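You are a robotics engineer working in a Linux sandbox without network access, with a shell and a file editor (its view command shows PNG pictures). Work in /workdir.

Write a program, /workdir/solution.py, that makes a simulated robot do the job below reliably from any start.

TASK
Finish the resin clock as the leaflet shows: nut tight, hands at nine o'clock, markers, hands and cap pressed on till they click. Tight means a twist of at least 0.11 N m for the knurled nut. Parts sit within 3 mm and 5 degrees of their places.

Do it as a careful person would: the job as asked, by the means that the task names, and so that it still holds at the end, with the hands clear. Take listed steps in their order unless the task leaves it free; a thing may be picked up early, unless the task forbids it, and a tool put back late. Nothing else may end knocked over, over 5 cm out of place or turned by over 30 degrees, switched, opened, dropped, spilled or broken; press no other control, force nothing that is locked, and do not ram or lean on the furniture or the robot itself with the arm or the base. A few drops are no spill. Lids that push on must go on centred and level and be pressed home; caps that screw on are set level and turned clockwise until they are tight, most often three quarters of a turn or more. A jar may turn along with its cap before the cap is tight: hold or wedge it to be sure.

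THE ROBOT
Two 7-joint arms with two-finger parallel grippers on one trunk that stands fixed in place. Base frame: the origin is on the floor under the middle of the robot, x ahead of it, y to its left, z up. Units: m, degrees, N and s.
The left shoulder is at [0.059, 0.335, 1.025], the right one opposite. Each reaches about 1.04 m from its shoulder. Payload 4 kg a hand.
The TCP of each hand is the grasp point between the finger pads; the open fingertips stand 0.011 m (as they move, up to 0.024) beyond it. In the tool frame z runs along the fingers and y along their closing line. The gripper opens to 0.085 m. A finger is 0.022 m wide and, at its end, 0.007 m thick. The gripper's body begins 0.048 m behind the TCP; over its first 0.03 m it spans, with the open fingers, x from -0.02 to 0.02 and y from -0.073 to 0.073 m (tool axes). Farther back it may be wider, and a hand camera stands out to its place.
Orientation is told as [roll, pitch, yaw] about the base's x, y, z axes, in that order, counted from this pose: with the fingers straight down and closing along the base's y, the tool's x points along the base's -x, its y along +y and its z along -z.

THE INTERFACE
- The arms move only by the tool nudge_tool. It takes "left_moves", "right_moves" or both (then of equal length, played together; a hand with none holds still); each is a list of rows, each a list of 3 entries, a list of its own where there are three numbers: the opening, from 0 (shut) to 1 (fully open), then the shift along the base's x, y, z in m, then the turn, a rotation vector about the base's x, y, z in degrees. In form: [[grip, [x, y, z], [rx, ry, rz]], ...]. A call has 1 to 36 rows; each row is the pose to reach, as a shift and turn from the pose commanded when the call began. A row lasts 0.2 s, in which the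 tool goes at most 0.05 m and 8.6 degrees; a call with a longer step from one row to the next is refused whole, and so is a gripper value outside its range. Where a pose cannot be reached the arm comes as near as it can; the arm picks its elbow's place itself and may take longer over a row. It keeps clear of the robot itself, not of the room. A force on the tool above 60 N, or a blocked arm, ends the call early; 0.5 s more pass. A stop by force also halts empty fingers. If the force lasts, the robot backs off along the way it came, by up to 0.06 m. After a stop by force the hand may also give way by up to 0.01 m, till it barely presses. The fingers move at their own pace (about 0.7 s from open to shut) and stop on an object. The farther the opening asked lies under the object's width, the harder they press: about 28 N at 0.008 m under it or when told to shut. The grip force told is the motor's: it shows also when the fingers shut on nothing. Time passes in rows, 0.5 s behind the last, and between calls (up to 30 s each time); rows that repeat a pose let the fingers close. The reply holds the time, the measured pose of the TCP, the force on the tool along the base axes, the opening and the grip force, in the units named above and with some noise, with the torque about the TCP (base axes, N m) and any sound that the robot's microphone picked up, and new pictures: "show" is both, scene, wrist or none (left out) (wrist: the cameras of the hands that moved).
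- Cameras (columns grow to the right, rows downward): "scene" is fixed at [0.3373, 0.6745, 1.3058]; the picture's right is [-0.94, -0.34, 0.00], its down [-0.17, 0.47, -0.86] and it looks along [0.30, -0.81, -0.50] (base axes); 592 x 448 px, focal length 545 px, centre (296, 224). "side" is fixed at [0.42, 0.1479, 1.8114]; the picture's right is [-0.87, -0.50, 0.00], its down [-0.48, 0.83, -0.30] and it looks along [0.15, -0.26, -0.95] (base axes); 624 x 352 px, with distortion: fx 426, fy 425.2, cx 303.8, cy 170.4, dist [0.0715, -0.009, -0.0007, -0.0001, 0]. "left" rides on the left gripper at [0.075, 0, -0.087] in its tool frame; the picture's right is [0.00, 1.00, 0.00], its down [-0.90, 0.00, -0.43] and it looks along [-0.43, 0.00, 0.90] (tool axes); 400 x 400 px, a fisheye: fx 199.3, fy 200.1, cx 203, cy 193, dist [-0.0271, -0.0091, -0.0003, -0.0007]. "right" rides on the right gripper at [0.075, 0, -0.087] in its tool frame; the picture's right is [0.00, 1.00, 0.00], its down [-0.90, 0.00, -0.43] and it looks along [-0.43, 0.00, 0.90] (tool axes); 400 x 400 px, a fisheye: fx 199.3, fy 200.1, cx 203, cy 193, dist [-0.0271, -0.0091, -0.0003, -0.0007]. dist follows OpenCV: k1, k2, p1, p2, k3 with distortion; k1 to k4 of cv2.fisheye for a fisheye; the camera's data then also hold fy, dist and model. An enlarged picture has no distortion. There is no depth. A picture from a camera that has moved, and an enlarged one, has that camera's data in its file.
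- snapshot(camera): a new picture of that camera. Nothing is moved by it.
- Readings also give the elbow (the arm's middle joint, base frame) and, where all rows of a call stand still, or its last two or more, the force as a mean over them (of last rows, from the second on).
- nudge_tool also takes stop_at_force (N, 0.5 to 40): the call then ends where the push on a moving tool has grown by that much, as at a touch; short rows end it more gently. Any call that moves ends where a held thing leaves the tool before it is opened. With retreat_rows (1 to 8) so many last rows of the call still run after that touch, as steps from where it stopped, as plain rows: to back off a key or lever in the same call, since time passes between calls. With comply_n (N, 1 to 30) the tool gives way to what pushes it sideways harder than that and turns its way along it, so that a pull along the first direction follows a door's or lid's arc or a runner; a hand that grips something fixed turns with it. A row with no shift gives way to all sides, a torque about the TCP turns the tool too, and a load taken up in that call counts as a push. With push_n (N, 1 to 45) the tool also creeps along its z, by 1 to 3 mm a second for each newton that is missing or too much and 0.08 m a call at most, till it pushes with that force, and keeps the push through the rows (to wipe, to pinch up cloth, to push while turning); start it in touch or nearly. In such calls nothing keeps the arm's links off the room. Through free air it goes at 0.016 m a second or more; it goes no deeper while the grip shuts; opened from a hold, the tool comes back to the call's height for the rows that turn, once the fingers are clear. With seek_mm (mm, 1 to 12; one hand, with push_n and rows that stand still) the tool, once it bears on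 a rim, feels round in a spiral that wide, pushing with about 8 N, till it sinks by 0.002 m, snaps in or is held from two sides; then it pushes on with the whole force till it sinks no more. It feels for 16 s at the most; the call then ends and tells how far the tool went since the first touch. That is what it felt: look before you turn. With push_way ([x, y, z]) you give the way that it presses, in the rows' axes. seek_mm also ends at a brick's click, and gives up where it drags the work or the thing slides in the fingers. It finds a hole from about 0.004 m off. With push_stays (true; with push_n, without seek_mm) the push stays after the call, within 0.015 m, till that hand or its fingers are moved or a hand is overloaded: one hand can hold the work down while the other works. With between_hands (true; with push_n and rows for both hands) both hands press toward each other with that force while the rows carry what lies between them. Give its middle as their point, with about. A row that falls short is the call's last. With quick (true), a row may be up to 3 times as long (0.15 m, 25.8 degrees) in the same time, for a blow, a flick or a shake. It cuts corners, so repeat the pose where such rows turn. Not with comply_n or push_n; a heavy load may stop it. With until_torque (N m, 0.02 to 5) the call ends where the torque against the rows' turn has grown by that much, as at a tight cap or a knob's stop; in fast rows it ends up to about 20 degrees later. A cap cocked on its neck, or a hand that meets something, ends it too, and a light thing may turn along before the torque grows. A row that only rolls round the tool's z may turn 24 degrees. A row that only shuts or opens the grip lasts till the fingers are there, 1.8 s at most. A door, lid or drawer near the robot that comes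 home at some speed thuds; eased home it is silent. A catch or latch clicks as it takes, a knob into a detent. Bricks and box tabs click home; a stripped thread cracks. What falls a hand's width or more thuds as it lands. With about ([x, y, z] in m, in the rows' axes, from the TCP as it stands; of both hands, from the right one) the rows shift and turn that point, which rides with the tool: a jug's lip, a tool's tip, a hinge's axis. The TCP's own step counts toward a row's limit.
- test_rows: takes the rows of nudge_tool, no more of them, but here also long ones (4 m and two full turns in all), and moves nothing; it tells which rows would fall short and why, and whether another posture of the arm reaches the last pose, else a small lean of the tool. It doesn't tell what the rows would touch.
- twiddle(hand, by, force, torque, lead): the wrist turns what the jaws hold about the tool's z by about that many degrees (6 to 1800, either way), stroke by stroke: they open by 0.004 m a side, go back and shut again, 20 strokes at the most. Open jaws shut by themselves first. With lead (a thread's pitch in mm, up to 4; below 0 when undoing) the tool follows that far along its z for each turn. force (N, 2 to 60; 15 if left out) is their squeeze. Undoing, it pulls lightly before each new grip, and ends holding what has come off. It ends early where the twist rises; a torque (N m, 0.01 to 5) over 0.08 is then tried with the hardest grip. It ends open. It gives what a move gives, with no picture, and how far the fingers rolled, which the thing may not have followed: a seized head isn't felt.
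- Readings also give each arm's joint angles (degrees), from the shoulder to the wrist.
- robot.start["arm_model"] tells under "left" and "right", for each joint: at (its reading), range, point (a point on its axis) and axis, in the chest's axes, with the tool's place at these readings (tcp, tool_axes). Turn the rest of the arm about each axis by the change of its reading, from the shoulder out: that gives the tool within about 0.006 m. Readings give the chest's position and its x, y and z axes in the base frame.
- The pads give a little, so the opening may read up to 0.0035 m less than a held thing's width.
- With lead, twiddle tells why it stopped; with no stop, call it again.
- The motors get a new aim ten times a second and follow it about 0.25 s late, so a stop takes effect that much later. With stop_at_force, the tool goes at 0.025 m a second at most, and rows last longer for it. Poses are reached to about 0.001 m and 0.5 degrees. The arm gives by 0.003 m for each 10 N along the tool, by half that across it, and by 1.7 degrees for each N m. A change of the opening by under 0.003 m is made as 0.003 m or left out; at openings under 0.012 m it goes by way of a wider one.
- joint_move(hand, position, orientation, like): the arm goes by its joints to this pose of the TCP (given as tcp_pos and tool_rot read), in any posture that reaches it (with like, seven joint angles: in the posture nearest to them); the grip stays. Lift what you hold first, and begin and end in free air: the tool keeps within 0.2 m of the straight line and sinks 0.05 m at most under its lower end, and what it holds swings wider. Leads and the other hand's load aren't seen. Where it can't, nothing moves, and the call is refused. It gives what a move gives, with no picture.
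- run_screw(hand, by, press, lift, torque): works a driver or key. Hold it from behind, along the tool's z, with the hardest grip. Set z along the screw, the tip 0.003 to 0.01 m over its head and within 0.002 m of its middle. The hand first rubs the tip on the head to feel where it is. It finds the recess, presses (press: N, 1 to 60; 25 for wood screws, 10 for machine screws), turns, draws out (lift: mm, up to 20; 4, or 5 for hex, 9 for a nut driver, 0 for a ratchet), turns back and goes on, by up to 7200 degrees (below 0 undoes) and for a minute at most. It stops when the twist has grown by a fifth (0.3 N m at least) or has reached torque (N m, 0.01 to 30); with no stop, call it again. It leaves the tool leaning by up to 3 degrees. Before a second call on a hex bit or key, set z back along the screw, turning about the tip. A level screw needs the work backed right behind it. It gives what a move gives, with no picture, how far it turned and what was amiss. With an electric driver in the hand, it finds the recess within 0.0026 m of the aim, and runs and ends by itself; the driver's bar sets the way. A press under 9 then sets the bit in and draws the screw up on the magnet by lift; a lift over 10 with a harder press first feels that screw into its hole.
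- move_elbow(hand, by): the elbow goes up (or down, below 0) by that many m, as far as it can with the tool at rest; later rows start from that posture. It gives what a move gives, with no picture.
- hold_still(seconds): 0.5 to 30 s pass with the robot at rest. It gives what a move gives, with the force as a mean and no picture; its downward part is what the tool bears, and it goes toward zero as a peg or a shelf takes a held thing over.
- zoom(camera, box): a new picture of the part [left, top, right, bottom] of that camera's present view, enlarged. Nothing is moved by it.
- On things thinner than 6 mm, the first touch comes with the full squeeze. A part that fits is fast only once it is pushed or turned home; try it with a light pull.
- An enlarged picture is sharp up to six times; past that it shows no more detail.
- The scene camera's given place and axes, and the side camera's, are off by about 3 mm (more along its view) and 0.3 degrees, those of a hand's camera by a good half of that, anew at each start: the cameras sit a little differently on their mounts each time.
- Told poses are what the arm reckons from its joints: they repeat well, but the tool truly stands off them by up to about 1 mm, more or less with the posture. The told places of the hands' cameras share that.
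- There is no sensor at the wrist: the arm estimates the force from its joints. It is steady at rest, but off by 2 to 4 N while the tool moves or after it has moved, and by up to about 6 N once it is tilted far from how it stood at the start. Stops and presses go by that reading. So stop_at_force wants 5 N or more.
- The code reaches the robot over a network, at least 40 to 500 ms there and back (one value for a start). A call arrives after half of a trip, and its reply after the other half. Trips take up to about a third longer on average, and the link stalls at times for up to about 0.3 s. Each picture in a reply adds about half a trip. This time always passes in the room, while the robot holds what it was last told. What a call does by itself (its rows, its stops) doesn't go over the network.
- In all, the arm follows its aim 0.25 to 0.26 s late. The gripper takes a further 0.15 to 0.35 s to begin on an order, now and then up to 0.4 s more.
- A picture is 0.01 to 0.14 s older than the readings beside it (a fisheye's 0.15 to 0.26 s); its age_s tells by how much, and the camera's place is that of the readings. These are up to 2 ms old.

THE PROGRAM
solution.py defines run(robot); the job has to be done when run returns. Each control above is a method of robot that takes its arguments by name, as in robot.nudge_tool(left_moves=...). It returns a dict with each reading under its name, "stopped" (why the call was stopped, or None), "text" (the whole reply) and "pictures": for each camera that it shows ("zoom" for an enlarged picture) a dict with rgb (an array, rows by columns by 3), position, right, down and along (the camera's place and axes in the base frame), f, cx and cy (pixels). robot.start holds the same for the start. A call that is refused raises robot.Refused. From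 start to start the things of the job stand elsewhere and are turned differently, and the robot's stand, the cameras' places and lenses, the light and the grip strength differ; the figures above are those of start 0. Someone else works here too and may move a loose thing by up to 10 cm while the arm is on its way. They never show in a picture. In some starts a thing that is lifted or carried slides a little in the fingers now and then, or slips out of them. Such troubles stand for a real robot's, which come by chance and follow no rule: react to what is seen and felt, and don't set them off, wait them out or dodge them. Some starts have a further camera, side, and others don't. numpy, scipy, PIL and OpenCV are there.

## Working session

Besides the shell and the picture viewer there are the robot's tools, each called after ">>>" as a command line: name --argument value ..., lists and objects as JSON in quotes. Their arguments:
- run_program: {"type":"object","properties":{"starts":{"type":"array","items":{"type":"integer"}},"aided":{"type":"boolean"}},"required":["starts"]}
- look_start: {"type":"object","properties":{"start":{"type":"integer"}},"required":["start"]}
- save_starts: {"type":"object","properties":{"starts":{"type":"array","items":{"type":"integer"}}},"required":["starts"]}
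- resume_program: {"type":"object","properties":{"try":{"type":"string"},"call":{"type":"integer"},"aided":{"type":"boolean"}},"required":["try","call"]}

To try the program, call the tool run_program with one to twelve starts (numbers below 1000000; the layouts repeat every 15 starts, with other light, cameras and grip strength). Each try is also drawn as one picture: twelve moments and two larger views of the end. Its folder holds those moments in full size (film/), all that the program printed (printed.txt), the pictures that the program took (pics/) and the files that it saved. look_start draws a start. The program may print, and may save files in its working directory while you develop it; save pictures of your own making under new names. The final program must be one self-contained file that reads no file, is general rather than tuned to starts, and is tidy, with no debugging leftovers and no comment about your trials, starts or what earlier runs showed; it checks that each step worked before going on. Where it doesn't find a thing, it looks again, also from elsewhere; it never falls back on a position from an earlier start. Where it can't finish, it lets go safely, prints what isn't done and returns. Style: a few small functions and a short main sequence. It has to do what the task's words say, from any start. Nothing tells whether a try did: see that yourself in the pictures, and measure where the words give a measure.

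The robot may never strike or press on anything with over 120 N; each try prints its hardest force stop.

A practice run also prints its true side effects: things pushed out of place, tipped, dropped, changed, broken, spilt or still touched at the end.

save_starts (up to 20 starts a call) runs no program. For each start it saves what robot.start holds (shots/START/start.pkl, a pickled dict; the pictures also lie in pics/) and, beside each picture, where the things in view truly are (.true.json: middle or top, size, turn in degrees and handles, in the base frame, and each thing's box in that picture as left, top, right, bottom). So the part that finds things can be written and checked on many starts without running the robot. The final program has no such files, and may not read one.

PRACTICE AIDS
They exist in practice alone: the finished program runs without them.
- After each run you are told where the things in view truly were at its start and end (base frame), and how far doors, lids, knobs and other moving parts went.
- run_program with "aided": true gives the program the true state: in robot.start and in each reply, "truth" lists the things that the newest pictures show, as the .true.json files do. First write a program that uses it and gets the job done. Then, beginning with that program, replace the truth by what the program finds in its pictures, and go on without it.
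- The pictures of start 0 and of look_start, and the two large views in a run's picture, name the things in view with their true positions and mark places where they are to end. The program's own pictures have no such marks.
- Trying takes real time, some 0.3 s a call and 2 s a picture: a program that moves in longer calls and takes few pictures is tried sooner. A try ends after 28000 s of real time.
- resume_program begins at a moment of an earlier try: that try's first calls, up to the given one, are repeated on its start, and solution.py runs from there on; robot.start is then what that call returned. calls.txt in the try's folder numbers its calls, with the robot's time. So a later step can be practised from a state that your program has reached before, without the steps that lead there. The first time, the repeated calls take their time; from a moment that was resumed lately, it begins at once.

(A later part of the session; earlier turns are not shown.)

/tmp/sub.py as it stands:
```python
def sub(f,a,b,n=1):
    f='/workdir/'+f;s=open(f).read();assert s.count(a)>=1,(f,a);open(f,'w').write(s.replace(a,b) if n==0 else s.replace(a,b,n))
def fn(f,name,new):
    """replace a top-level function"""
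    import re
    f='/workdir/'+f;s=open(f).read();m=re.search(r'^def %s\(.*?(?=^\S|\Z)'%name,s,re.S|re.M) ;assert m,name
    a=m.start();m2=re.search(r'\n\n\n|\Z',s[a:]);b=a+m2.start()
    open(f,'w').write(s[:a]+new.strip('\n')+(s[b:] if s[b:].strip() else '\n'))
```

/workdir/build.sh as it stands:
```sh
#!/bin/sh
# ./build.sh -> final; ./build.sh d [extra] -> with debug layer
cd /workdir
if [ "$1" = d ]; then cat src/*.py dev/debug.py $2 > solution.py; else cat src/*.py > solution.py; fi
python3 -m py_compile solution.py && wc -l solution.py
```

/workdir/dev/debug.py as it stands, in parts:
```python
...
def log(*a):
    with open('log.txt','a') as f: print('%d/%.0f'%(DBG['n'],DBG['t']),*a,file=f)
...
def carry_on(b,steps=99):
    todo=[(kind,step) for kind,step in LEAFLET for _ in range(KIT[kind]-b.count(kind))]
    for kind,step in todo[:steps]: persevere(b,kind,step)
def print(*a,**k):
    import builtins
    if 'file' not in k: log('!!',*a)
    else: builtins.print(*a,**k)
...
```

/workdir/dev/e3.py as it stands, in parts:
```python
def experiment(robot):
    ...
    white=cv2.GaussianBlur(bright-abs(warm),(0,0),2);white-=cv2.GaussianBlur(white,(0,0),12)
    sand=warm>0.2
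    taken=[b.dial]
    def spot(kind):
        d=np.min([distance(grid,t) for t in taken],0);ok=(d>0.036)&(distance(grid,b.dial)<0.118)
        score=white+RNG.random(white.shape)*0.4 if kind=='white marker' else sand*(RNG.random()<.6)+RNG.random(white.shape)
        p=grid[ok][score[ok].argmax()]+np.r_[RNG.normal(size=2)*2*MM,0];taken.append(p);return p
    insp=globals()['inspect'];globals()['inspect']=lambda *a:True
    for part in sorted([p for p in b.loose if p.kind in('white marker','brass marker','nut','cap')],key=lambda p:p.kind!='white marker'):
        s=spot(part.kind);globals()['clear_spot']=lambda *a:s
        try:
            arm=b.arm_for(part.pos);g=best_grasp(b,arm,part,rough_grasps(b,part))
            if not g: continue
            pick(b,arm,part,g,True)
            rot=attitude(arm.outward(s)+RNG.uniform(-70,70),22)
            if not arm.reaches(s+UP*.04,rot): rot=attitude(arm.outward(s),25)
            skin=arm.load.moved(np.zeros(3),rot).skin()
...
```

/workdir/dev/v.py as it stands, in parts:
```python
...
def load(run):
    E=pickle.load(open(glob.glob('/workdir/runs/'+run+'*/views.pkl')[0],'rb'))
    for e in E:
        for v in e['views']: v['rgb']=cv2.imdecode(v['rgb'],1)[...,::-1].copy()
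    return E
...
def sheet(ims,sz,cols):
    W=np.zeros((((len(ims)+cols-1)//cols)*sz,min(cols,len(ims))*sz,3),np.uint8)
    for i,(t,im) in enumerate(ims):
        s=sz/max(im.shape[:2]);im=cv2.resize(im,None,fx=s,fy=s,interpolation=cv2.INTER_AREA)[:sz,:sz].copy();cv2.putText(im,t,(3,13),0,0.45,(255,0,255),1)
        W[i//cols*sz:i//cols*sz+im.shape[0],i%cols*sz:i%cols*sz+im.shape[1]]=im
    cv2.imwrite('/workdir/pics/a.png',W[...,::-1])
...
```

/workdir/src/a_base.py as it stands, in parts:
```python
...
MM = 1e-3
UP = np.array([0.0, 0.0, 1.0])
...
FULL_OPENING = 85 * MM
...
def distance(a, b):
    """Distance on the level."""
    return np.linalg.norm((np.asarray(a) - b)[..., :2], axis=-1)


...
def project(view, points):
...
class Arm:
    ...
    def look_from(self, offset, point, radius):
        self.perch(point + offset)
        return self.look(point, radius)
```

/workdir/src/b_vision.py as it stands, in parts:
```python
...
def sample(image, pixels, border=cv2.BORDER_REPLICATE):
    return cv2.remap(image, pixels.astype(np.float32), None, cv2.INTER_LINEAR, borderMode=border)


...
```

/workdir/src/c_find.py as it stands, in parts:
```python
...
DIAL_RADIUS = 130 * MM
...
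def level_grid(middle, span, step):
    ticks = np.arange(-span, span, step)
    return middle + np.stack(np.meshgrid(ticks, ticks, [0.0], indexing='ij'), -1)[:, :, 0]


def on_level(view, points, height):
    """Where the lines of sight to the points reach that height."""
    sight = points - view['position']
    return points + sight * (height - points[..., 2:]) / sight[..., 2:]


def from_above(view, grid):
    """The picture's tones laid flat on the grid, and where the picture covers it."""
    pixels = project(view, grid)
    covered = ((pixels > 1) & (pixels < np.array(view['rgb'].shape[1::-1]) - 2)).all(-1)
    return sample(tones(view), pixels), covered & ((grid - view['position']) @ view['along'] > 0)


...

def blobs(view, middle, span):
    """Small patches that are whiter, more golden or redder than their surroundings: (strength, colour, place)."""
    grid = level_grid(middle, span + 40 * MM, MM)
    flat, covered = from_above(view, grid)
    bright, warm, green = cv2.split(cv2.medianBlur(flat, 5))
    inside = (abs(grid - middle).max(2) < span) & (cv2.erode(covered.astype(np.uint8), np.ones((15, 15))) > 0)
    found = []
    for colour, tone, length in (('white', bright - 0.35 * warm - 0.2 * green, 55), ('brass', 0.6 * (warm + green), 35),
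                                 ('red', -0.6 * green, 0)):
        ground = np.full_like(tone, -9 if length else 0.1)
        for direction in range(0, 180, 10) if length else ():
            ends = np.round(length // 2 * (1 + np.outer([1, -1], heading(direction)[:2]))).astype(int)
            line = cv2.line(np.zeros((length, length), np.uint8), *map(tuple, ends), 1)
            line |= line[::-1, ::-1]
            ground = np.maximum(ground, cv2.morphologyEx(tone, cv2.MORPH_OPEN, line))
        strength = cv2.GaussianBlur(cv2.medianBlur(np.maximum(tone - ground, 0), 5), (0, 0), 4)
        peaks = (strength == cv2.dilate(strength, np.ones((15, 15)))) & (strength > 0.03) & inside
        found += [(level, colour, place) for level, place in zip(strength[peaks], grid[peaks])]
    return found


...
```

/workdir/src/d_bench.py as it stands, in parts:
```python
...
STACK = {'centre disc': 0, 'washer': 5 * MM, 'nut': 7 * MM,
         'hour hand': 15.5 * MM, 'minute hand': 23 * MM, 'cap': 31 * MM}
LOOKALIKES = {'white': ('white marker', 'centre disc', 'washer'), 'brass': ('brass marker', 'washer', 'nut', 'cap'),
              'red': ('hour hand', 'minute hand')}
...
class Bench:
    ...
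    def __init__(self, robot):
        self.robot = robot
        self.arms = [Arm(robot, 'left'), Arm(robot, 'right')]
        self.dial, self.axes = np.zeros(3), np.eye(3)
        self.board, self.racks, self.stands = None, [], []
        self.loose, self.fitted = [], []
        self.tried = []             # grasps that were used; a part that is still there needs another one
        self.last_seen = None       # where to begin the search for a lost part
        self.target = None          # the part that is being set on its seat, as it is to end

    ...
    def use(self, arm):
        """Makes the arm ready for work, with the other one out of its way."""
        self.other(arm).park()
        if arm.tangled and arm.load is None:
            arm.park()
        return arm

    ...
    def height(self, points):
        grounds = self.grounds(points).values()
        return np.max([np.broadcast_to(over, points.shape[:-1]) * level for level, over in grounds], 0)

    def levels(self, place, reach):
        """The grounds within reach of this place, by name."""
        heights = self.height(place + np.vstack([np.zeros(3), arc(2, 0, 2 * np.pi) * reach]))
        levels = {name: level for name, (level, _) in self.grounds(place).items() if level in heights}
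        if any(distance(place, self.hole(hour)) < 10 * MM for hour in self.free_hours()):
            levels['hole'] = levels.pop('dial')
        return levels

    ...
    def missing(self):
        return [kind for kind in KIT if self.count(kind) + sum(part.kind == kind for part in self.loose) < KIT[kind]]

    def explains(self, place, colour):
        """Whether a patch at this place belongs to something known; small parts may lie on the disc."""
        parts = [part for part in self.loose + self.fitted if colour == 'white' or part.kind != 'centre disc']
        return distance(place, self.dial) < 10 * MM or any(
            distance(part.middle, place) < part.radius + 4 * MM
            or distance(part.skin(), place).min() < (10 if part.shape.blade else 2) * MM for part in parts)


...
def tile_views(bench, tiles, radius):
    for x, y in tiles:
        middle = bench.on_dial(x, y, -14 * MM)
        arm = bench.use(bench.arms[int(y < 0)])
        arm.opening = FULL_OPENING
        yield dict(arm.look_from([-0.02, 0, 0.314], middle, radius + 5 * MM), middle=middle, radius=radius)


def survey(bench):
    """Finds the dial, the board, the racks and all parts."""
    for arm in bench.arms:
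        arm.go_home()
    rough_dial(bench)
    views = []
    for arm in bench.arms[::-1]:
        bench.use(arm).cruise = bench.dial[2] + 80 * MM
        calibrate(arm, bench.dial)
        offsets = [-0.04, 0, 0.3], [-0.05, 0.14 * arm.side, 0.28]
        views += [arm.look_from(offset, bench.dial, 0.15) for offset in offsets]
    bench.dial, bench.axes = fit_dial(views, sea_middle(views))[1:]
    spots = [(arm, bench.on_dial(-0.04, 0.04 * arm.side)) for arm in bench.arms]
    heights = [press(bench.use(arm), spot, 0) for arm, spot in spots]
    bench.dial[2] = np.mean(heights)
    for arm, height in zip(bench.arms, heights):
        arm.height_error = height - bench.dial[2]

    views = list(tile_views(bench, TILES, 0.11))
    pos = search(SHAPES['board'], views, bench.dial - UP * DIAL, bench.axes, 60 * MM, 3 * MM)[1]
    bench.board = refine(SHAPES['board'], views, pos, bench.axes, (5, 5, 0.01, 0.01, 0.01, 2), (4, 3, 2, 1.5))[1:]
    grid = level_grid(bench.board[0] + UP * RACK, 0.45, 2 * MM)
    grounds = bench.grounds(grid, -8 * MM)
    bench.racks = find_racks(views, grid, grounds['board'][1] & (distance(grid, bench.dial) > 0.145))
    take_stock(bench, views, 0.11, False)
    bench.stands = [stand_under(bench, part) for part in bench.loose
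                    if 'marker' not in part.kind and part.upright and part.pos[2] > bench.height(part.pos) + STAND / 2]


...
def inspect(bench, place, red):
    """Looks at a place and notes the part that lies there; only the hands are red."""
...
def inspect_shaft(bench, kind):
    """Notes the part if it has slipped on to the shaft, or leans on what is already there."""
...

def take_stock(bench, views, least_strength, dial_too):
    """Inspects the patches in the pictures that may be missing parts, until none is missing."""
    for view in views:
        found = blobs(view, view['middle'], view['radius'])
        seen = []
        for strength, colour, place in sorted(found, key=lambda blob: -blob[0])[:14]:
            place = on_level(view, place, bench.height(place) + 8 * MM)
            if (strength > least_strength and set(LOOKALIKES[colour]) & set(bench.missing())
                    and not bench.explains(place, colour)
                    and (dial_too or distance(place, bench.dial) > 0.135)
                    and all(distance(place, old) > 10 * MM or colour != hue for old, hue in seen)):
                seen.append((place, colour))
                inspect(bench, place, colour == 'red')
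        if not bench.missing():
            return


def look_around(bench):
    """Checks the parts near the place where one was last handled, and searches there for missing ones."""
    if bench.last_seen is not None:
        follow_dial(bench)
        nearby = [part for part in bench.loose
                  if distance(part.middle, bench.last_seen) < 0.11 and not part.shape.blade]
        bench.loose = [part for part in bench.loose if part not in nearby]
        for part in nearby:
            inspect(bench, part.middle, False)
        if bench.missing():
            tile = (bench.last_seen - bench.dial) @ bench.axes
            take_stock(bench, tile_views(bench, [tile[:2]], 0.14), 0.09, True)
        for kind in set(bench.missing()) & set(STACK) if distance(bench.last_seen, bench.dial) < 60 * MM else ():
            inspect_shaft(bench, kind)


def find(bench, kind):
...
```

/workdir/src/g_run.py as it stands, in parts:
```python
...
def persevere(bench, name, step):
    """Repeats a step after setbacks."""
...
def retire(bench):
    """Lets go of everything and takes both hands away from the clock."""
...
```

```bash
cd /workdir; ls runs | tail -22; ls runs/047*/ | head -40; cat dev/debug.py; sed -n 1,60p dev/v.py
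```

```text
044_start63
044_start75
044_start78
044_start80
045_start212
045_start213
045_start214
045_start215
045_start216
045_start217
046_start218
046_start219
046_start220
046_start221
046_start222
046_start223
047_start13
047_start208
047_start215
047_start221
047_start28
047_start36
runs/047_start13/:
calls.txt
film
film.png
joints.txt
log.txt
pics
printed.txt
solution.py
views.pkl

runs/047_start208/:
calls.txt
film
film.png
joints.txt
log.txt
pics
printed.txt
solution.py
views.pkl

runs/047_start215/:
calls.txt
film
film.png
joints.txt
log.txt
pics
printed.txt
solution.py
views.pkl

runs/047_start221/:
calls.txt
film
film.png
joints.txt
log.txt
pics

# ======== debug layer
import pickle,re,traceback,time as _time
np.set_printoptions(suppress=True,linewidth=200,precision=1,floatmode='fixed')
DBG=dict(t=0,truth=[],views=[],n=0,ids=[],states={})
def log(*a):
    with open('log.txt','a') as f: print('%d/%.0f'%(DBG['n'],DBG['t']),*a,file=f)
class Spy:
    def __init__(s,r): s.r=r;s.start=dict(r.start);s.Refused=r.Refused
    def __getattr__(s,k):
        f=getattr(s.r,k)
        def g(**kw):
            o=f(**kw);DBG['n']+=1;DBG['t']=o.get('t',DBG['t'])
            if 'left_joint angles' in o:
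                with open('joints.txt','a') as jf: jf.write('%d %s %s\n'%(DBG['n'],k,' '.join(str(v) for h in('left','right') for kk in('_joint angles','_tcp_pos','_tool_rot','_elbow') for v in o[h+kk])))
            if o.get('pictures'):
                DBG['truth']=o.get('truth') or []
                for p in o['pictures'].values(): p['truth']=DBG['truth'];p['n']=DBG['n']
            ex=[l for l in o['text'].split('\n') if not re.match(r'(t:|left_|right_|chest|truth|(left|right) joints allow|stops so far)',l) and 'changed by as much' not in l and l.strip()]
            ex=[l for l in ex if k!='zoom' or l.startswith('heard')]
            if ex: log('    ~',k,' | '.join(ex)[:230])
            return o
        return g
def desc(p): return 'None' if p is None else '%s %s%s m%.2f'%(p.kind,p.pos*1000,'U' if p.axis[2]>.995 else 'D' if p.axis[2]<-.995 else 'L%.0f/t%.0f'%(bearing(p.axis),angle(p.axis,UP)),p.match)+(' yaw%.1f'%bearing(p.rot[:,0]) if p.shape.blade else '')
def bbox_centre(p):
    if p.kind=='hour hand': return p.pos+p.rot@[0.0225,0,0.0035]
    return p.pos+p.axis*(p.height+p.shape.cylinders[-1][1]*MM)/2
def vs_truth(p,views,place=None):
    T=[t for v in views for t in v.get('truth',[])];c=place if p is None else bbox_centre(p)
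    T=[t for t in T if np.linalg.norm(t['centre']-c)<0.025]
    if not T: return 'truth:none'
    t=min(T,key=lambda t:np.linalg.norm(t['centre']-c));e=(c-t['centre'])*1000
    bad=p is None or t['name'].split()[-1]!=p.kind.split()[-1] or t['name'][0]!=p.kind[0] and 'marker' in p.kind or np.linalg.norm(e)>3.5 or ('marker' in p.kind and abs(t['tilt']-angle(p.axis,UP))>20)
    return 'truth:%s err%s tilt%s%s'%(t['name'] if bad else '',e,t['tilt'],' BAD' if bad else '')
def keep(tag,views,**more):
    DBG['views'].append(dict(tag=tag,n=DBG['n'],views=[{k:cv2.imencode('.jpg',v[...,::-1],[1,96])[1] if k=='rgb' else v for k,v in w.items() if isinstance(k,str) and k not in('tones','known hands')} for w in views],**{k:(v.kind,v.pos,v.rot) if isinstance(v,Part) else v for k,v in more.items()}))
def hook(name):
    def deco(h):
        f=globals()[name];globals()[name]=lambda *a,**k:h(f,*a,**k)
    return deco
@hook('identify')
def _(f,views,place,kinds,levels,leaning):
    p=f(views,place,kinds,levels,leaning)
    if p or not leaning: log('identify'+' LEAN'*leaning,place[:2]*1000,desc(p),vs_truth(p,views,place));keep('id',views,part=p,place=place,kinds=kinds,levels=levels)
    return p
@hook('relocate')
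def _(f,part,views,span,leeway,frame=np.eye(3)):
    p=f(part,views,span,leeway,frame);log('  relocate',desc(p),'shift',p and (p.pos-part.pos)*1000,'turn %.1f'%(angle(p.axis,part.axis) if p else 0),vs_truth(p,views,part.middle));keep('re',views,part=p,prior=part,span=span,leeway=leeway,frame=frame);return p
@hook('measure_seat')
def _(f,shape,view,expected):
    p=f(shape,view,expected);log('  seat',p*1000,'shift',(p-expected)*1000,'m%.2f'%refine(shape,[view],p,np.eye(3),(3,3,.1,.01,.01,.01),(0.7,))[0]);keep('seat',[view],shape=tuple(shape),pos=p,prior=expected);return p
@hook('take_stock')
def _(f,bench,views,least,dial_too):
    log('take_stock',least,'missing',bench.missing())
    def gen():
        for v in views: keep('tile',[v]);yield v
    f(bench,gen(),least,dial_too);log('stock done; missing',bench.missing())
@hook('survey')
def _(f,bench):
    f(bench);log('dial',bench.dial*1000,'yaw %.1f'%bearing(bench.axes[:,0]),'board',bench.board[0]*1000,'racks',[(r[0]-bench.dial)[:2]*1000 for r in bench.racks],'mount',[a.mount_error*1000 for a in bench.arms],'height err %.1f'%(bench.arms[0].height_error*1000))
@hook('pick')
def _(f,bench,arm,part,grasp,any_width=False):
    log('pick',arm.name,desc(part),'twist %.0f lean %.0f open %.0f'%(arm.twist(grasp.pos,grasp.rot)-arm.outward(grasp.pos),90-angle(grasp.rot[:,0],UP),grasp.opening*1000),'rough' if any_width else 'rise %.1f'%(1e3*(pad_corners(*grasp[:3])[:2].mean(0)-part.pos)@part.axis),'grazing'*int(grasp.grazing));f(bench,arm,part,grasp,any_width)
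@hook('take')
def _(f,arm,part,grasp,any_width=False):
    try: f(arm,part,grasp,any_width)
    finally: log('  take',arm.name,'off',(arm.pos-grasp.pos)@grasp.rot*1000,'w%.1f'%(arm.width*1000),'F',np.array(arm.reading[arm.name+'_contact_force']))
@hook('gauge')
def _(f,bench,arm,spot,way):
    a=arm.load.pos;f(bench,arm,spot,way);log('  gauge',arm.rot@(arm.load.pos-a)*1000)
@hook('mate')
def _(f,bench,arm,target,*a):
    n=DBG['n'];seat=target.pos
    try: r=f(bench,arm,target,*a)
    finally: log('  mate tries %.0f at'%((DBG['n']-n)/4),(arm.held.pos-seat)*1000,'lean %.0f'%angle(arm.rot[:,2],-UP))
    return r
@hook('press')
def _(f,arm,top,opening,force=0):
    h=f(arm,top,opening,force);log('  press',force,'excess %.1f'%((h-top[2])*1000),'clicked' if Arm.clicked else '');return h
@hook('put_down')
def _(f,bench,arm):
    log('put_down',arm.name);f(bench,arm)
@hook('persevere')
def _(f,bench,kind,step):
    if kind=='survey': return f(bench,kind,step)
    P=lambda L:[(p.kind,p.pos,p.rot) for p in L]
    DBG['states'][DBG['n']]=dict(dial=bench.dial.copy(),axes=bench.axes,board=bench.board,racks=bench.racks,stands=bench.stands,loose=P(bench.loose),fitted=P(bench.fitted),arms=[(a.mount_error,np.median(a.camera_offsets,axis=0),a.cruise,a.opening,a.height_error) for a in bench.arms])
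    pickle.dump(DBG['states'],open('states.pkl','wb'))
    log('== step',kind,bench.count(kind)+1);f(bench,kind,step)
def restore(robot,run,n):
    if 'left_tcp_pos' not in robot.start: robot.start.update(robot.hold_still(seconds=.5))
    if 'left' not in (robot.start.get('pictures') or {}): robot.start['pictures']={h:robot.snapshot(camera=h)['pictures'][h] for h in('left','right')}
    S=pickle.load(open('/workdir/runs/%s/states.pkl'%run,'rb'))[n];b=Bench(robot);DBG['n']+=n
    for k in('dial','axes','board','racks'): setattr(b,k,S[k])
    for k in('loose','fitted'): setattr(b,k,[Part(*p) for p in S[k]])
    b.stands=S['stands'] if S['stands'] and isinstance(S['stands'][0],np.ndarray) else [stand_under(b,p) for p in b.loose+[Part(*p) for p in S['stands']] if p.kind.split()[-1] in('disc','washer','hand')]
    for a,s in zip(b.arms,S['arms']): a.mount_error,a.camera_offsets,a.cruise,a.opening=s[0],[s[1]]*9,s[2],s[3];a.height_error=(s+(0,))[4]
    return b
def carry_on(b,steps=99):
    todo=[(kind,step) for kind,step in LEAFLET for _ in range(KIT[kind]-b.count(kind))]
    for kind,step in todo[:steps]: persevere(b,kind,step)
def print(*a,**k):
    import builtins
    if 'file' not in k: log('!!',*a)
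    else: builtins.print(*a,**k)
_run=run
def run(robot):
    t0=_time.time()
    try: (globals().get('experiment') or _run)(Spy(robot))
    except Exception: log('CRASH',traceback.format_exc())
    finally:
        import resource;log('real %.0f s, cpu %.0f, rss %.0f'%(_time.time()-t0,_time.process_time(),resource.getrusage(0).ru_maxrss/1e3))
        pickle.dump(DBG['views'],open('views.pkl','wb'))
@hook('hand_over')
def _(f,bench,giver,seat):
    log('hand_over from',giver.name,'load axis',giver.load.axis);return f(bench,giver,seat)
@hook('drag')
def _(f,bench,arm,part,touch):
    log('drag',arm.name,desc(part),'facing %.0f lean %.0f'%(bearing(touch.rot[:,0]),90-angle(touch.rot[:,0],UP)));f(bench,arm,part,touch)
def resume(robot):
    if not robot.start.get('pictures'): robot.start['pictures']={h:robot.snapshot(camera=h)['pictures'][h] for h in('left','right')}
    return Arm(robot,'left'),Arm(robot,'right')
@hook('follow_dial')
def _(f,bench):
    R=globals()['refine'];got=[]
    def spy(*a,**k): got.append(R(*a,**k));return got[-1]
    globals()['refine']=spy
    try: f(bench)
    finally: globals()['refine']=R
    m,p,r=got[-1];log('dial now',bench.dial*1000,'yaw %.1f'%bearing(bench.axes[:,0]),'seen m%.2f'%m,p*1000,'yaw %.1f'%bearing(r[:,0]))
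_go_home=Arm.go_home
def go_home(a):
    log('go_home',a.name,np.array(a.reading[a.name+'_joint angles']));_go_home(a)
Arm.go_home=go_home
"""python3 dev/v.py RUN size cols n1 n2 ... : draws the kept views (with fitted outlines) of those call numbers -> pics/a.png"""
import sys,pickle,glob,numpy as np,cv2
exec(''.join(open(f).read() for f in sorted(glob.glob('/workdir/src/*.py'))))
def load(run):
    E=pickle.load(open(glob.glob('/workdir/runs/'+run+'*/views.pkl')[0],'rb'))
    for e in E:
        for v in e['views']: v['rgb']=cv2.imdecode(v['rgb'],1)[...,::-1].copy()
    return E
def draw(v,shape=None,pos=None,rot=None,col=(0,255,0),im=None):
    im=v['rgb'].copy() if im is None else im
    if shape is not None:
        for p in project(v,outline(shape,pos,rot,v['position'])[0]): cv2.circle(im,(int(round(p[0])),int(round(p[1]))),1,col,-1)
    return im
def sheet(ims,sz,cols):
    W=np.zeros((((len(ims)+cols-1)//cols)*sz,min(cols,len(ims))*sz,3),np.uint8)
    for i,(t,im) in enumerate(ims):
        s=sz/max(im.shape[:2]);im=cv2.resize(im,None,fx=s,fy=s,interpolation=cv2.INTER_AREA)[:sz,:sz].copy();cv2.putText(im,t,(3,13),0,0.45,(255,0,255),1)
        W[i//cols*sz:i//cols*sz+im.shape[0],i%cols*sz:i%cols*sz+im.shape[1]]=im
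    cv2.imwrite('/workdir/pics/a.png',W[...,::-1])
if __name__=='__main__':
    ims=[];sz,cols=int(sys.argv[1]),int(sys.argv[2])
    for a in sys.argv[3:]:
        if '_' in a: E=load(a);continue
        lo,hi=map(int,(a.split('-')*2)[:2])
        for e in E:
            if lo<=e['n']<=hi:
                for v in e['views']:
                    if e['tag']=='seat': im=draw(v,Shape(*e['shape']),e['pos'],np.eye(3))
                    elif e.get('part'): im=draw(v,SHAPES[e['part'][0]],*e['part'][1:])
                    elif e.get('prior'): im=draw(v,SHAPES[e['prior'][0]],*e['prior'][1:],(255,0,0))
                    else: im=draw(v)
                    ims.append(('%s %d'%(e['tag'],e['n']),im))
    sheet(ims,sz,cols)
```

```bash
cd /workdir; cat > dev/df.py <<'E'
import sys;A=sys.argv[1:];sys.argv=['x']
exec(open('/workdir/dev/v.py').read().split("if __name__")[0])
ims=[]
for run in ['046_start221','047_start221','047_start208','047_start13']:
    E=load(run);T=[(e['n'],e['views'][0]) for e in E if e['tag']=='tile']
    first={}
    for n,v in T:
        key=(*np.round(v['middle'],3),v['radius'])
        if key not in first: first[key]=(n,v);continue
        n0,v0=first[key]
        grid=level_grid(v['middle']+UP*14*MM,0.12,MM)
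        a,ca=from_above(v0,grid);b,cb=from_above(v,grid);c=ca&cb
        d=b-a;d-=np.median(d[c],0)
        m=np.linalg.norm(d,axis=2)*c
        print(run,n0,n,key,np.round((v['position']-v0['position'])*1000,1),np.percentile(m[c],[50,90,99]).round(3))
        im=np.clip(m*400,0,255).astype(np.uint8)[::-1,::-1]
        if len([i for i in ims if run in i[0]])<4:
            ims+=[(run+' %d'%n,sample(v['rgb'],project(v,grid))[::-1,::-1].copy()),(run,np.dstack([im]*3))]
sheet(ims,300,4)
E
python3 dev/df.py
```

```text
046_start221 82 709 (np.float64(0.78), np.float64(-0.03), np.float64(0.76), 0.11) [-0.7 -0.1 -0.2] [0.024 0.125 2.287]
046_start221 132 728 (np.float64(0.779), np.float64(-0.23), np.float64(0.76), 0.11) [-0.1 -0.2  0.7] [0.023 0.164 1.624]
046_start221 82 743 (np.float64(0.781), np.float64(0.15), np.float64(0.76), 0.11) [ 1.3  0.  -0.9] [0.014 0.039 0.551]
046_start221 82 745 (np.float64(0.59), np.float64(-0.029), np.float64(0.76), 0.11) [-0.9 -0.3  0.7] [0.02  0.072 0.697]
046_start221 127 748 (np.float64(0.589), np.float64(-0.229), np.float64(0.76), 0.11) [-0.5  1.4 -0.2] [0.022 0.108 1.127]
046_start221 107 751 (np.float64(0.591), np.float64(0.151), np.float64(0.76), 0.11) [-0.3 -0.4  1.1] [0.022 0.074 0.629]
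046_start221 132 754 (np.float64(0.779), np.float64(-0.41), np.float64(0.76), 0.11) [ 1.7  0.3 -0.7] [0.012 0.036 0.232]
046_start221 127 757 (np.float64(0.782), np.float64(0.33), np.float64(0.76), 0.11) [ 1.1  1.1 -0.5] [0.014 0.026 0.054]
046_start221 144 760 (np.float64(0.589), np.float64(-0.409), np.float64(0.76), 0.11) [ 0.2 -0.6 -0.5] [0.019 0.062 1.091]
046_start221 123 763 (np.float64(0.592), np.float64(0.331), np.float64(0.76), 0.11) [ 0.4  1.  -0.7] [0.017 0.035 0.14 ]
046_start221 152 768 (np.float64(0.588), np.float64(-0.589), np.float64(0.76), 0.11) [-0.8 -0.6  0.5] [0.016 0.046 0.312]
047_start221 82 330 (np.float64(0.59), np.float64(-0.029), np.float64(0.76), 0.11) [-0.1 -0.4 -0.1] [0.02  0.102 1.161]
047_start221 82 332 (np.float64(0.78), np.float64(-0.03), np.float64(0.76), 0.11) [0.6 0.2 0.5] [0.023 0.097 1.717]
047_start221 127 335 (np.float64(0.589), np.float64(-0.229), np.float64(0.76), 0.11) [-0.4  1.2  0.6] [0.019 0.074 1.337]
047_start221 132 337 (np.float64(0.779), np.float64(-0.23), np.float64(0.76), 0.11) [-0.7  0.5 -0.3] [0.024 0.134 1.717]
047_start208 82 334 (np.float64(0.59), np.float64(-0.029), np.float64(0.76), 0.11) [-0.3  0.3 -0.5] [0.022 0.184 1.303]
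047_start208 87 336 (np.float64(0.78), np.float64(-0.028), np.float64(0.76), 0.11) [-0.2 -1.2 -1. ] [0.028 0.185 1.886]
047_start208 127 339 (np.float64(0.591), np.float64(-0.229), np.float64(0.76), 0.11) [-0.2  0.1  0.5] [0.021 0.069 1.262]
047_start208 127 341 (np.float64(0.781), np.float64(-0.228), np.float64(0.76), 0.11) [ 0.3  0.6 -0.8] [0.027 0.155 1.642]
047_start13 82 326 (np.float64(0.591), np.float64(-0.031), np.float64(0.76), 0.11) [-0.9 -0.4  0.2] [0.019 0.109 1.335]
047_start13 87 328 (np.float64(0.781), np.float64(-0.031), np.float64(0.76), 0.11) [-0.6 -0.  -0.5] [0.022 0.135 1.674]
047_start13 127 331 (np.float64(0.59), np.float64(-0.231), np.float64(0.76), 0.11) [-0.6  0.3  0.7] [0.016 0.066 1.107]
047_start13 127 333 (np.float64(0.78), np.float64(-0.231), np.float64(0.76), 0.11) [-0.6  0.1  0.3] [0.021 0.181 1.801]
```

View /workdir/pics/a.png

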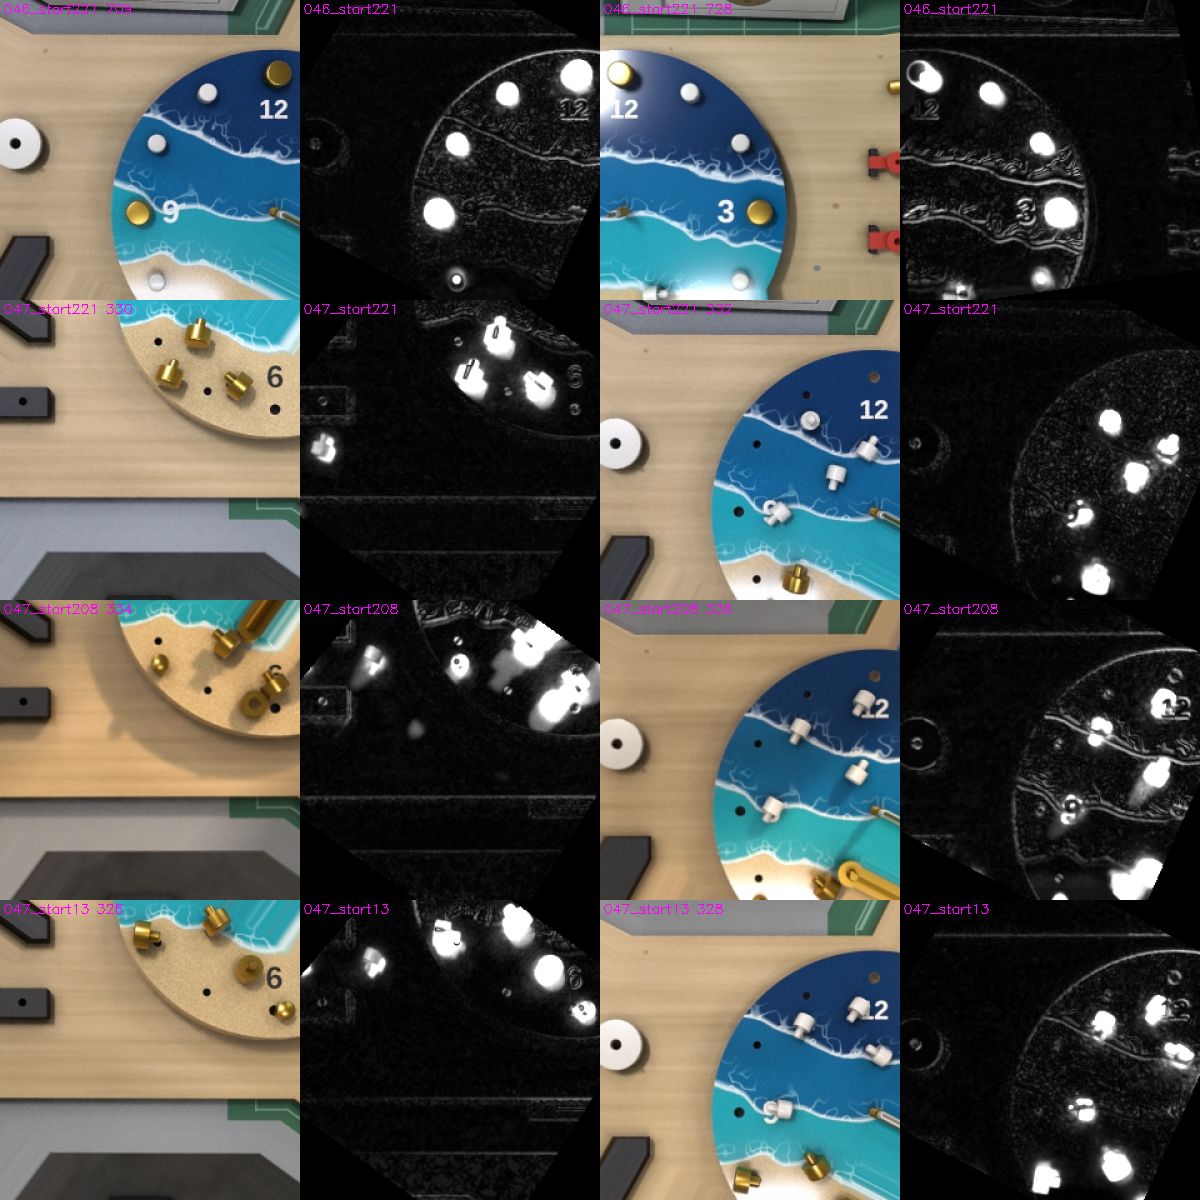

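```bash
cd /workdir; cp -r src /tmp/src_046 ; cat > /tmp/ed.py <<'E'
exec(open('/workdir/dev/sub.py').read())
sub('c_find','''def blobs(view, middle, span):
    """Small patches that are whiter, more golden or redder than their surroundings: (strength, colour, place)."""
    grid = level_grid(middle, span + 40 * MM, MM)
    flat, covered = from_above(view, grid)
''','''def blobs(view, middle, span):
    """Small patches that are whiter, more golden or redder than their surroundings: (strength, colour, place).

    If the view comes with an earlier one from the same place, only what has changed since then counts.
    """
    grid = level_grid(middle, span + 40 * MM, MM)
    flat, covered = from_above(view, grid)
    if 'earlier' in view:
        earlier, covered_then = from_above(view['earlier'], grid)
        flat, covered = flat - earlier, covered & covered_then
''')
E
cat dev/sub.py; python3 /tmp/ed.py
cat > dev/df2.py <<'E'
import sys;A=sys.argv[1:];sys.argv=['x']
exec(open('/workdir/dev/v.py').read().split("if __name__")[0])
R={}
for run in ['046_start221','047_start221','047_start208','047_start13','047_start215','047_start28','047_start36']:
    E=load(run);T=[(e['n'],e['views'][0]) for e in E if e['tag']=='tile']
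    first={}
    for n,v in T:
        key=(*np.round(v['middle'],3),v['radius'])
        if key not in first: first[key]=(n,v);continue
        n0,v0=first[key]
        mid=v['middle']+UP*14*MM
        B0=blobs(v,mid,.12);B1=blobs(dict(v,earlier=v0),mid,.12)
        for t in v.get('truth',[]):
            cen=np.array(t['centre']);nm=t['name']
            if cen[2]<.777 or 'hand' in nm or 'disc' in nm or 'washer' in nm: continue
            px=project(v,cen)
            if (px<14).any() or (px>386).any(): continue
            col='white' if 'white' in nm else 'brass'
            s=[max([s for s,c,pl in B if c==col and distance(on_level(v,pl,cen[2]),cen)<.011],default=0) for B in(B0,B1)]
            R.setdefault(nm,[]).append(s)
            if min(s)<.11: print(run,n,nm,cen,np.round(s,2),px.round())
        if v.get('truth'):
          for i,B in enumerate((B0,B1)):
            R.setdefault('false%d'%i,[]).append([sum(s>th and c!='red' and not any(distance(on_level(v,pl,t['centre'][2]),t['centre'])<.02 for t in v['truth']) for s,c,pl in B) for th in(.06,.09)])
for k,v in R.items(): v=np.array(v);print(k,len(v),v.mean(0) if 'false' in k else (v>.09).mean(0))
E
python3 dev/df2.py
```

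```text
def sub(f,a,b,n=1):
    f='/workdir/'+f;s=open(f).read();assert s.count(a)>=1,(f,a);open(f,'w').write(s.replace(a,b) if n==0 else s.replace(a,b,n))
def fn(f,name,new):
    """replace a top-level function"""
    import re
    f='/workdir/'+f;s=open(f).read();m=re.search(r'^def %s\(.*?(?=^\S|\Z)'%name,s,re.S|re.M) ;assert m,name
    a=m.start();m2=re.search(r'\n\n\n|\Z',s[a:]);b=a+m2.start()
    open(f,'w').write(s[:a]+new.strip('\n')+(s[b:] if s[b:].strip() else '\n'))
047_start208 341 white marker [ 0.814 -0.117  0.781] [0 0] [ 15. 134.]
047_start215 336 brass marker [ 0.637 -0.062  0.784] [0 0] [28. 87.]
047_start215 338 white marker [ 0.809 -0.081  0.781] [0.04 0.04] [ 47. 138.]
047_start215 338 white marker [ 0.725 -0.131  0.783] [0.09 0.09] [101. 294.]
047_start36 307 brass marker [ 0.627 -0.217  0.784] [0 0] [352.  16.]
047_start36 309 white marker [ 0.75  -0.187  0.781] [0 0] [383. 177.]
brass marker 35 [0.94285714 0.94285714]
false0 24 [6.04166667 3.5       ]
false1 24 [6.04166667 3.5       ]
white marker 49 [0.91836735 0.91836735]
knurled nut 5 [1. 1.]Traceback (most recent call last):
  File "/tmp/ed.py", line 2, in <module>
    sub('c_find','''def blobs(view, middle, span):
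    ~~~^^^^^^^^^^^^^^^^^^^^^^^^^^^^^^^^^^^^^^^^^^^
        """Small patches that are whiter, more golden or redder than their surroundings: (strength, colour, place)."""
        ^^^^^^^^^^^^^^^^^^^^^^^^^^^^^^^^^^^^^^^^^^^^^^^^^^^^^^^^^^^^^^^^^^^^^^^^^^^^^^^^^^^^^^^^^^^^^^^^^^^^^^^^^^^^^^
    ...<11 lines>...
            flat, covered = flat - earlier, covered & covered_then
            ^^^^^^^^^^^^^^^^^^^^^^^^^^^^^^^^^^^^^^^^^^^^^^^^^^^^^^
    ''')
    ^^^^
  File "<string>", line 2, in sub
FileNotFoundError: [Errno 2] No such file or directory: '/workdir/c_find'
```

```bash
cd /workdir; sed -i "s#sub('c_find'#sub('src/c_find.py'#" /tmp/ed.py; python3 /tmp/ed.py; python3 dev/df2.py
```

```text
047_start221 332 white marker [ 0.728 -0.052  0.781] [0.15 0.09] [275. 285.]
047_start208 336 white marker [ 0.731 -0.046  0.781] [0.17 0.1 ] [265. 279.]
047_start208 341 white marker [ 0.814 -0.117  0.781] [0 0] [ 15. 134.]
047_start13 328 white marker [ 0.734 -0.053  0.781] [0.14 0.09] [274. 275.]
047_start215 336 brass marker [ 0.637 -0.062  0.784] [0 0] [28. 87.]
047_start215 338 white marker [ 0.809 -0.081  0.781] [0.04 0.12] [ 47. 138.]
047_start215 338 white marker [ 0.731 -0.163  0.781] [0.24 0.1 ] [153. 296.]
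047_start215 338 white marker [ 0.725 -0.131  0.783] [0.09 0.14] [101. 294.]
047_start36 307 brass marker [ 0.627 -0.217  0.784] [0 0] [352.  16.]
047_start36 309 white marker [ 0.75  -0.187  0.781] [0 0] [383. 177.]
047_start36 314 white marker [ 0.723 -0.233  0.781] [0.14 0.07] [115. 309.]
brass marker 35 [0.94285714 0.94285714]
false0 24 [6.04166667 3.5       ]
false1 24 [1.20833333 1.20833333]
white marker 49 [0.91836735 0.93877551]
knurled nut 5 [1. 1.]
```

```bash
cd /workdir; cat > /tmp/ed.py <<'E'
exec(open('/workdir/dev/sub.py').read())
f='src/d_bench.py'
sub(f,'''        self.loose, self.fitted = [], []
''','''        self.loose, self.fitted = [], []
        self.bare_dial = {}         # the first picture of the dial from each viewpoint
''')
sub(f,'''        """The grounds within reach of this place, by name."""''','''        """The grounds within reach of this place, by name; next to a free hole, the dial goes by the name 'hole'."""''')
sub(f,'''def survey(bench):''','''def dial_views(bench, arm):
    """Two pictures of the whole dial, each with the first one that was taken from that viewpoint."""
    bench.use(arm).opening = FULL_OPENING
    for offset in (-0.04, 0, 0.3), (-0.05, 0.14 * arm.side, 0.28):
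        view = bench.use(arm).look_from(offset, bench.dial, 0.15)
        yield dict(view, middle=bench.dial, radius=DIAL_RADIUS, earlier=bench.bare_dial.setdefault((arm, offset), view))


def survey(bench):''')
sub(f,'''        offsets = [-0.04, 0, 0.3], [-0.05, 0.14 * arm.side, 0.28]
        views += [arm.look_from(offset, bench.dial, 0.15) for offset in offsets]
''','''        views += dial_views(bench, arm)
''')
sub(f,'''    bench.use(arm).opening = FULL_OPENING
    for offset in (-0.04, 0, 0.3), (-0.05, 0.14 * arm.side, 0.28):
        view = bench.use(arm).look_from(offset, bench.dial, 0.15)
''','''    for offset in (-0.04, 0, 0.3), (-0.05, 0.14 * arm.side, 0.28):
        bench.use(arm).opening = FULL_OPENING
        view = arm.look_from(offset, bench.dial, 0.15)
''')
fn(f,'take_stock','''
def take_stock(bench, views, least_strength, dial_too):
    """Inspects the patches in the pictures that may be missing parts, until none is missing."""
    for view in views if bench.missing() else ():
        seen = []
        for strength, colour, place in sorted(blobs(view, view['middle'], view['radius']), key=lambda blob: -blob[0]):
            place = on_level(view, place, bench.height(place) + 8 * MM)
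            if (strength > least_strength and len(seen) < 13 and set(LOOKALIKES[colour]) & set(bench.missing())
                    and not bench.explains(place, colour)
                    and (dial_too or distance(place, bench.dial) > 0.135)
                    and all(distance(place, old) > 10 * MM or colour != hue for old, hue in seen)):
                seen.append((place, colour))
                inspect(bench, place, colour == 'red')
        if not bench.missing():
            return


def search_dial(bench):
    """Parts are hard to tell from the dial's pattern, so this looks for what has changed on it."""
    for arm in bench.arms:
        take_stock(bench, dial_views(bench, arm), 0.06, True)
''')
sub(f,'''        if bench.missing():
            tile = (bench.last_seen - bench.dial) @ bench.axes
            take_stock(bench, tile_views(bench, [tile[:2]], 0.14), 0.09, True)
        for kind in set(bench.missing()) & set(STACK) if distance(bench.last_seen, bench.dial) < 60 * MM else ():
            inspect_shaft(bench, kind)
''','''        tile = (bench.last_seen - bench.dial) @ bench.axes
        take_stock(bench, tile_views(bench, [tile[:2]], 0.14), 0.09, True)
        for kind in set(bench.missing()) & set(STACK) if distance(bench.last_seen, bench.dial) < 60 * MM else ():
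            inspect_shaft(bench, kind)
        search_dial(bench)
''')
E
python3 /tmp/ed.py; grep -n "def explains" -A8 src/d_bench.py; awk 'length>120' src/*.py
```

```text
104:    def explains(self, place, colour):
105-        """Whether a patch at this place belongs to something known; small parts may lie on the disc."""
106-        parts = [part for part in self.loose + self.fitted if colour == 'white' or part.kind != 'centre disc']
107-        return distance(place, self.dial) < 10 * MM or any(
108-            distance(part.middle, place) < part.radius + 4 * MM
109-            or distance(part.skin(), place).min() < (10 if part.shape.blade else 2) * MM for part in parts)
110-
111-
112-def rough_dial(bench):
```

```bash
cd /workdir
python3 - <<'E'
s=open('/workdir/dev/e3.py').read()
s=s[:s.index("    T={}\n")]
s=s.replace("for part in sorted([p for p in b.loose if p.kind in('white marker','brass marker','nut','cap')],key=lambda p:p.kind!='white marker'):",
"for part in [p for p in b.loose if p.kind=='white marker'][:3]+[p for p in b.loose if p.kind=='brass marker'][:1]+[p for p in b.loose if p.kind in('nut','cap')]:")
s+='''    b.last_seen=b.dial+[-.1,0,0]
    log('scattered',np.array(taken[1:])*1000)
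    search_dial(b)
    log('after search missing',b.missing())
    carry_on(b);persevere(b,'time check',check_time);retire(b)
'''
open('/workdir/dev/e4.py','w').write(s)
E
head -5 dev/inject.py; ./build.sh d "dev/inject.py dev/e4.py"; cat dev/inject.py | head -40
```

```text
# ======== own fault injection: opens the fingers during a carry
import os
START=int(re.search(r'start(\d+)',os.getcwd()).group(1)) if re.search(r'start(\d+)',os.getcwd()) else 0
RNG=np.random.default_rng(START+SEED if 'SEED' in globals() else START)
1919 solution.py

# ======== own fault injection: opens the fingers during a carry
import os
START=int(re.search(r'start(\d+)',os.getcwd()).group(1)) if re.search(r'start(\d+)',os.getcwd()) else 0
RNG=np.random.default_rng(START+SEED if 'SEED' in globals() else START)
INJ=dict(left={},count=None,on=False)
@hook('carry')
def _(f,bench,arm,pos,rot):
    k=arm.load.kind
    if INJ['count'] is None and INJ['left'].get(k,0)>0: INJ['count']=int(RNG.integers(2,15));INJ['left'][k]-=1
    INJ['on']=True
    try: f(bench,arm,pos,rot)
    finally: INJ['on']=False
_follow=Arm.follow
def follow(arm,route,**o):
    if INJ['on'] and INJ['count'] is not None:
        if INJ['count']>=min(len(route)-1,21): INJ['count']=max(0,INJ['count']-(len(route)-1))
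        else:
            k=INJ['count'];INJ['count']=None;(p0,r0),*poses=route[:k+5]
            g=(arm.width+5*MM)/FULL_OPENING
            rows=[[float(g if i>=k-1 else 0),[float(v) for v in p-p0],[float(v) for v in Rotation.from_matrix(r@r0.T).as_rotvec(degrees=True)]] for i,(p,r) in enumerate(poses)]
            rows+=[[float(g)]+rows[-1][1:]]*2
            arm.call(arm.robot.nudge_tool,**{arm.name+'_moves':rows})
            log('!! INJECTED drop of',arm.load.kind,'row',k,'at',arm.held.pos*1000)
            arm.opening=g*FULL_OPENING;arm.move(arm.pos+UP*.03);arm.grip(0)
            raise Setback('injected drop')
    return _follow(arm,route,**o)
Arm.follow=follow
def flat_test(robot,drops=2,kinds=('centre disc','washer','nut','hour hand','minute hand','cap')):
    b=Bench(robot);survey(b)
    INJ['left']={k:drops for k in kinds}
    for kind,step in LEAFLET[2:]:
        try: persevere(b,kind,step)
        except Unfinished as e:
            print('UNFINISHED',e);free_hands(b);b.fitted.append(Part(kind,b.dial+UP*STACK[kind],np.eye(3)))
        INJ['count']=None
    for a in b.arms: a.park()
```

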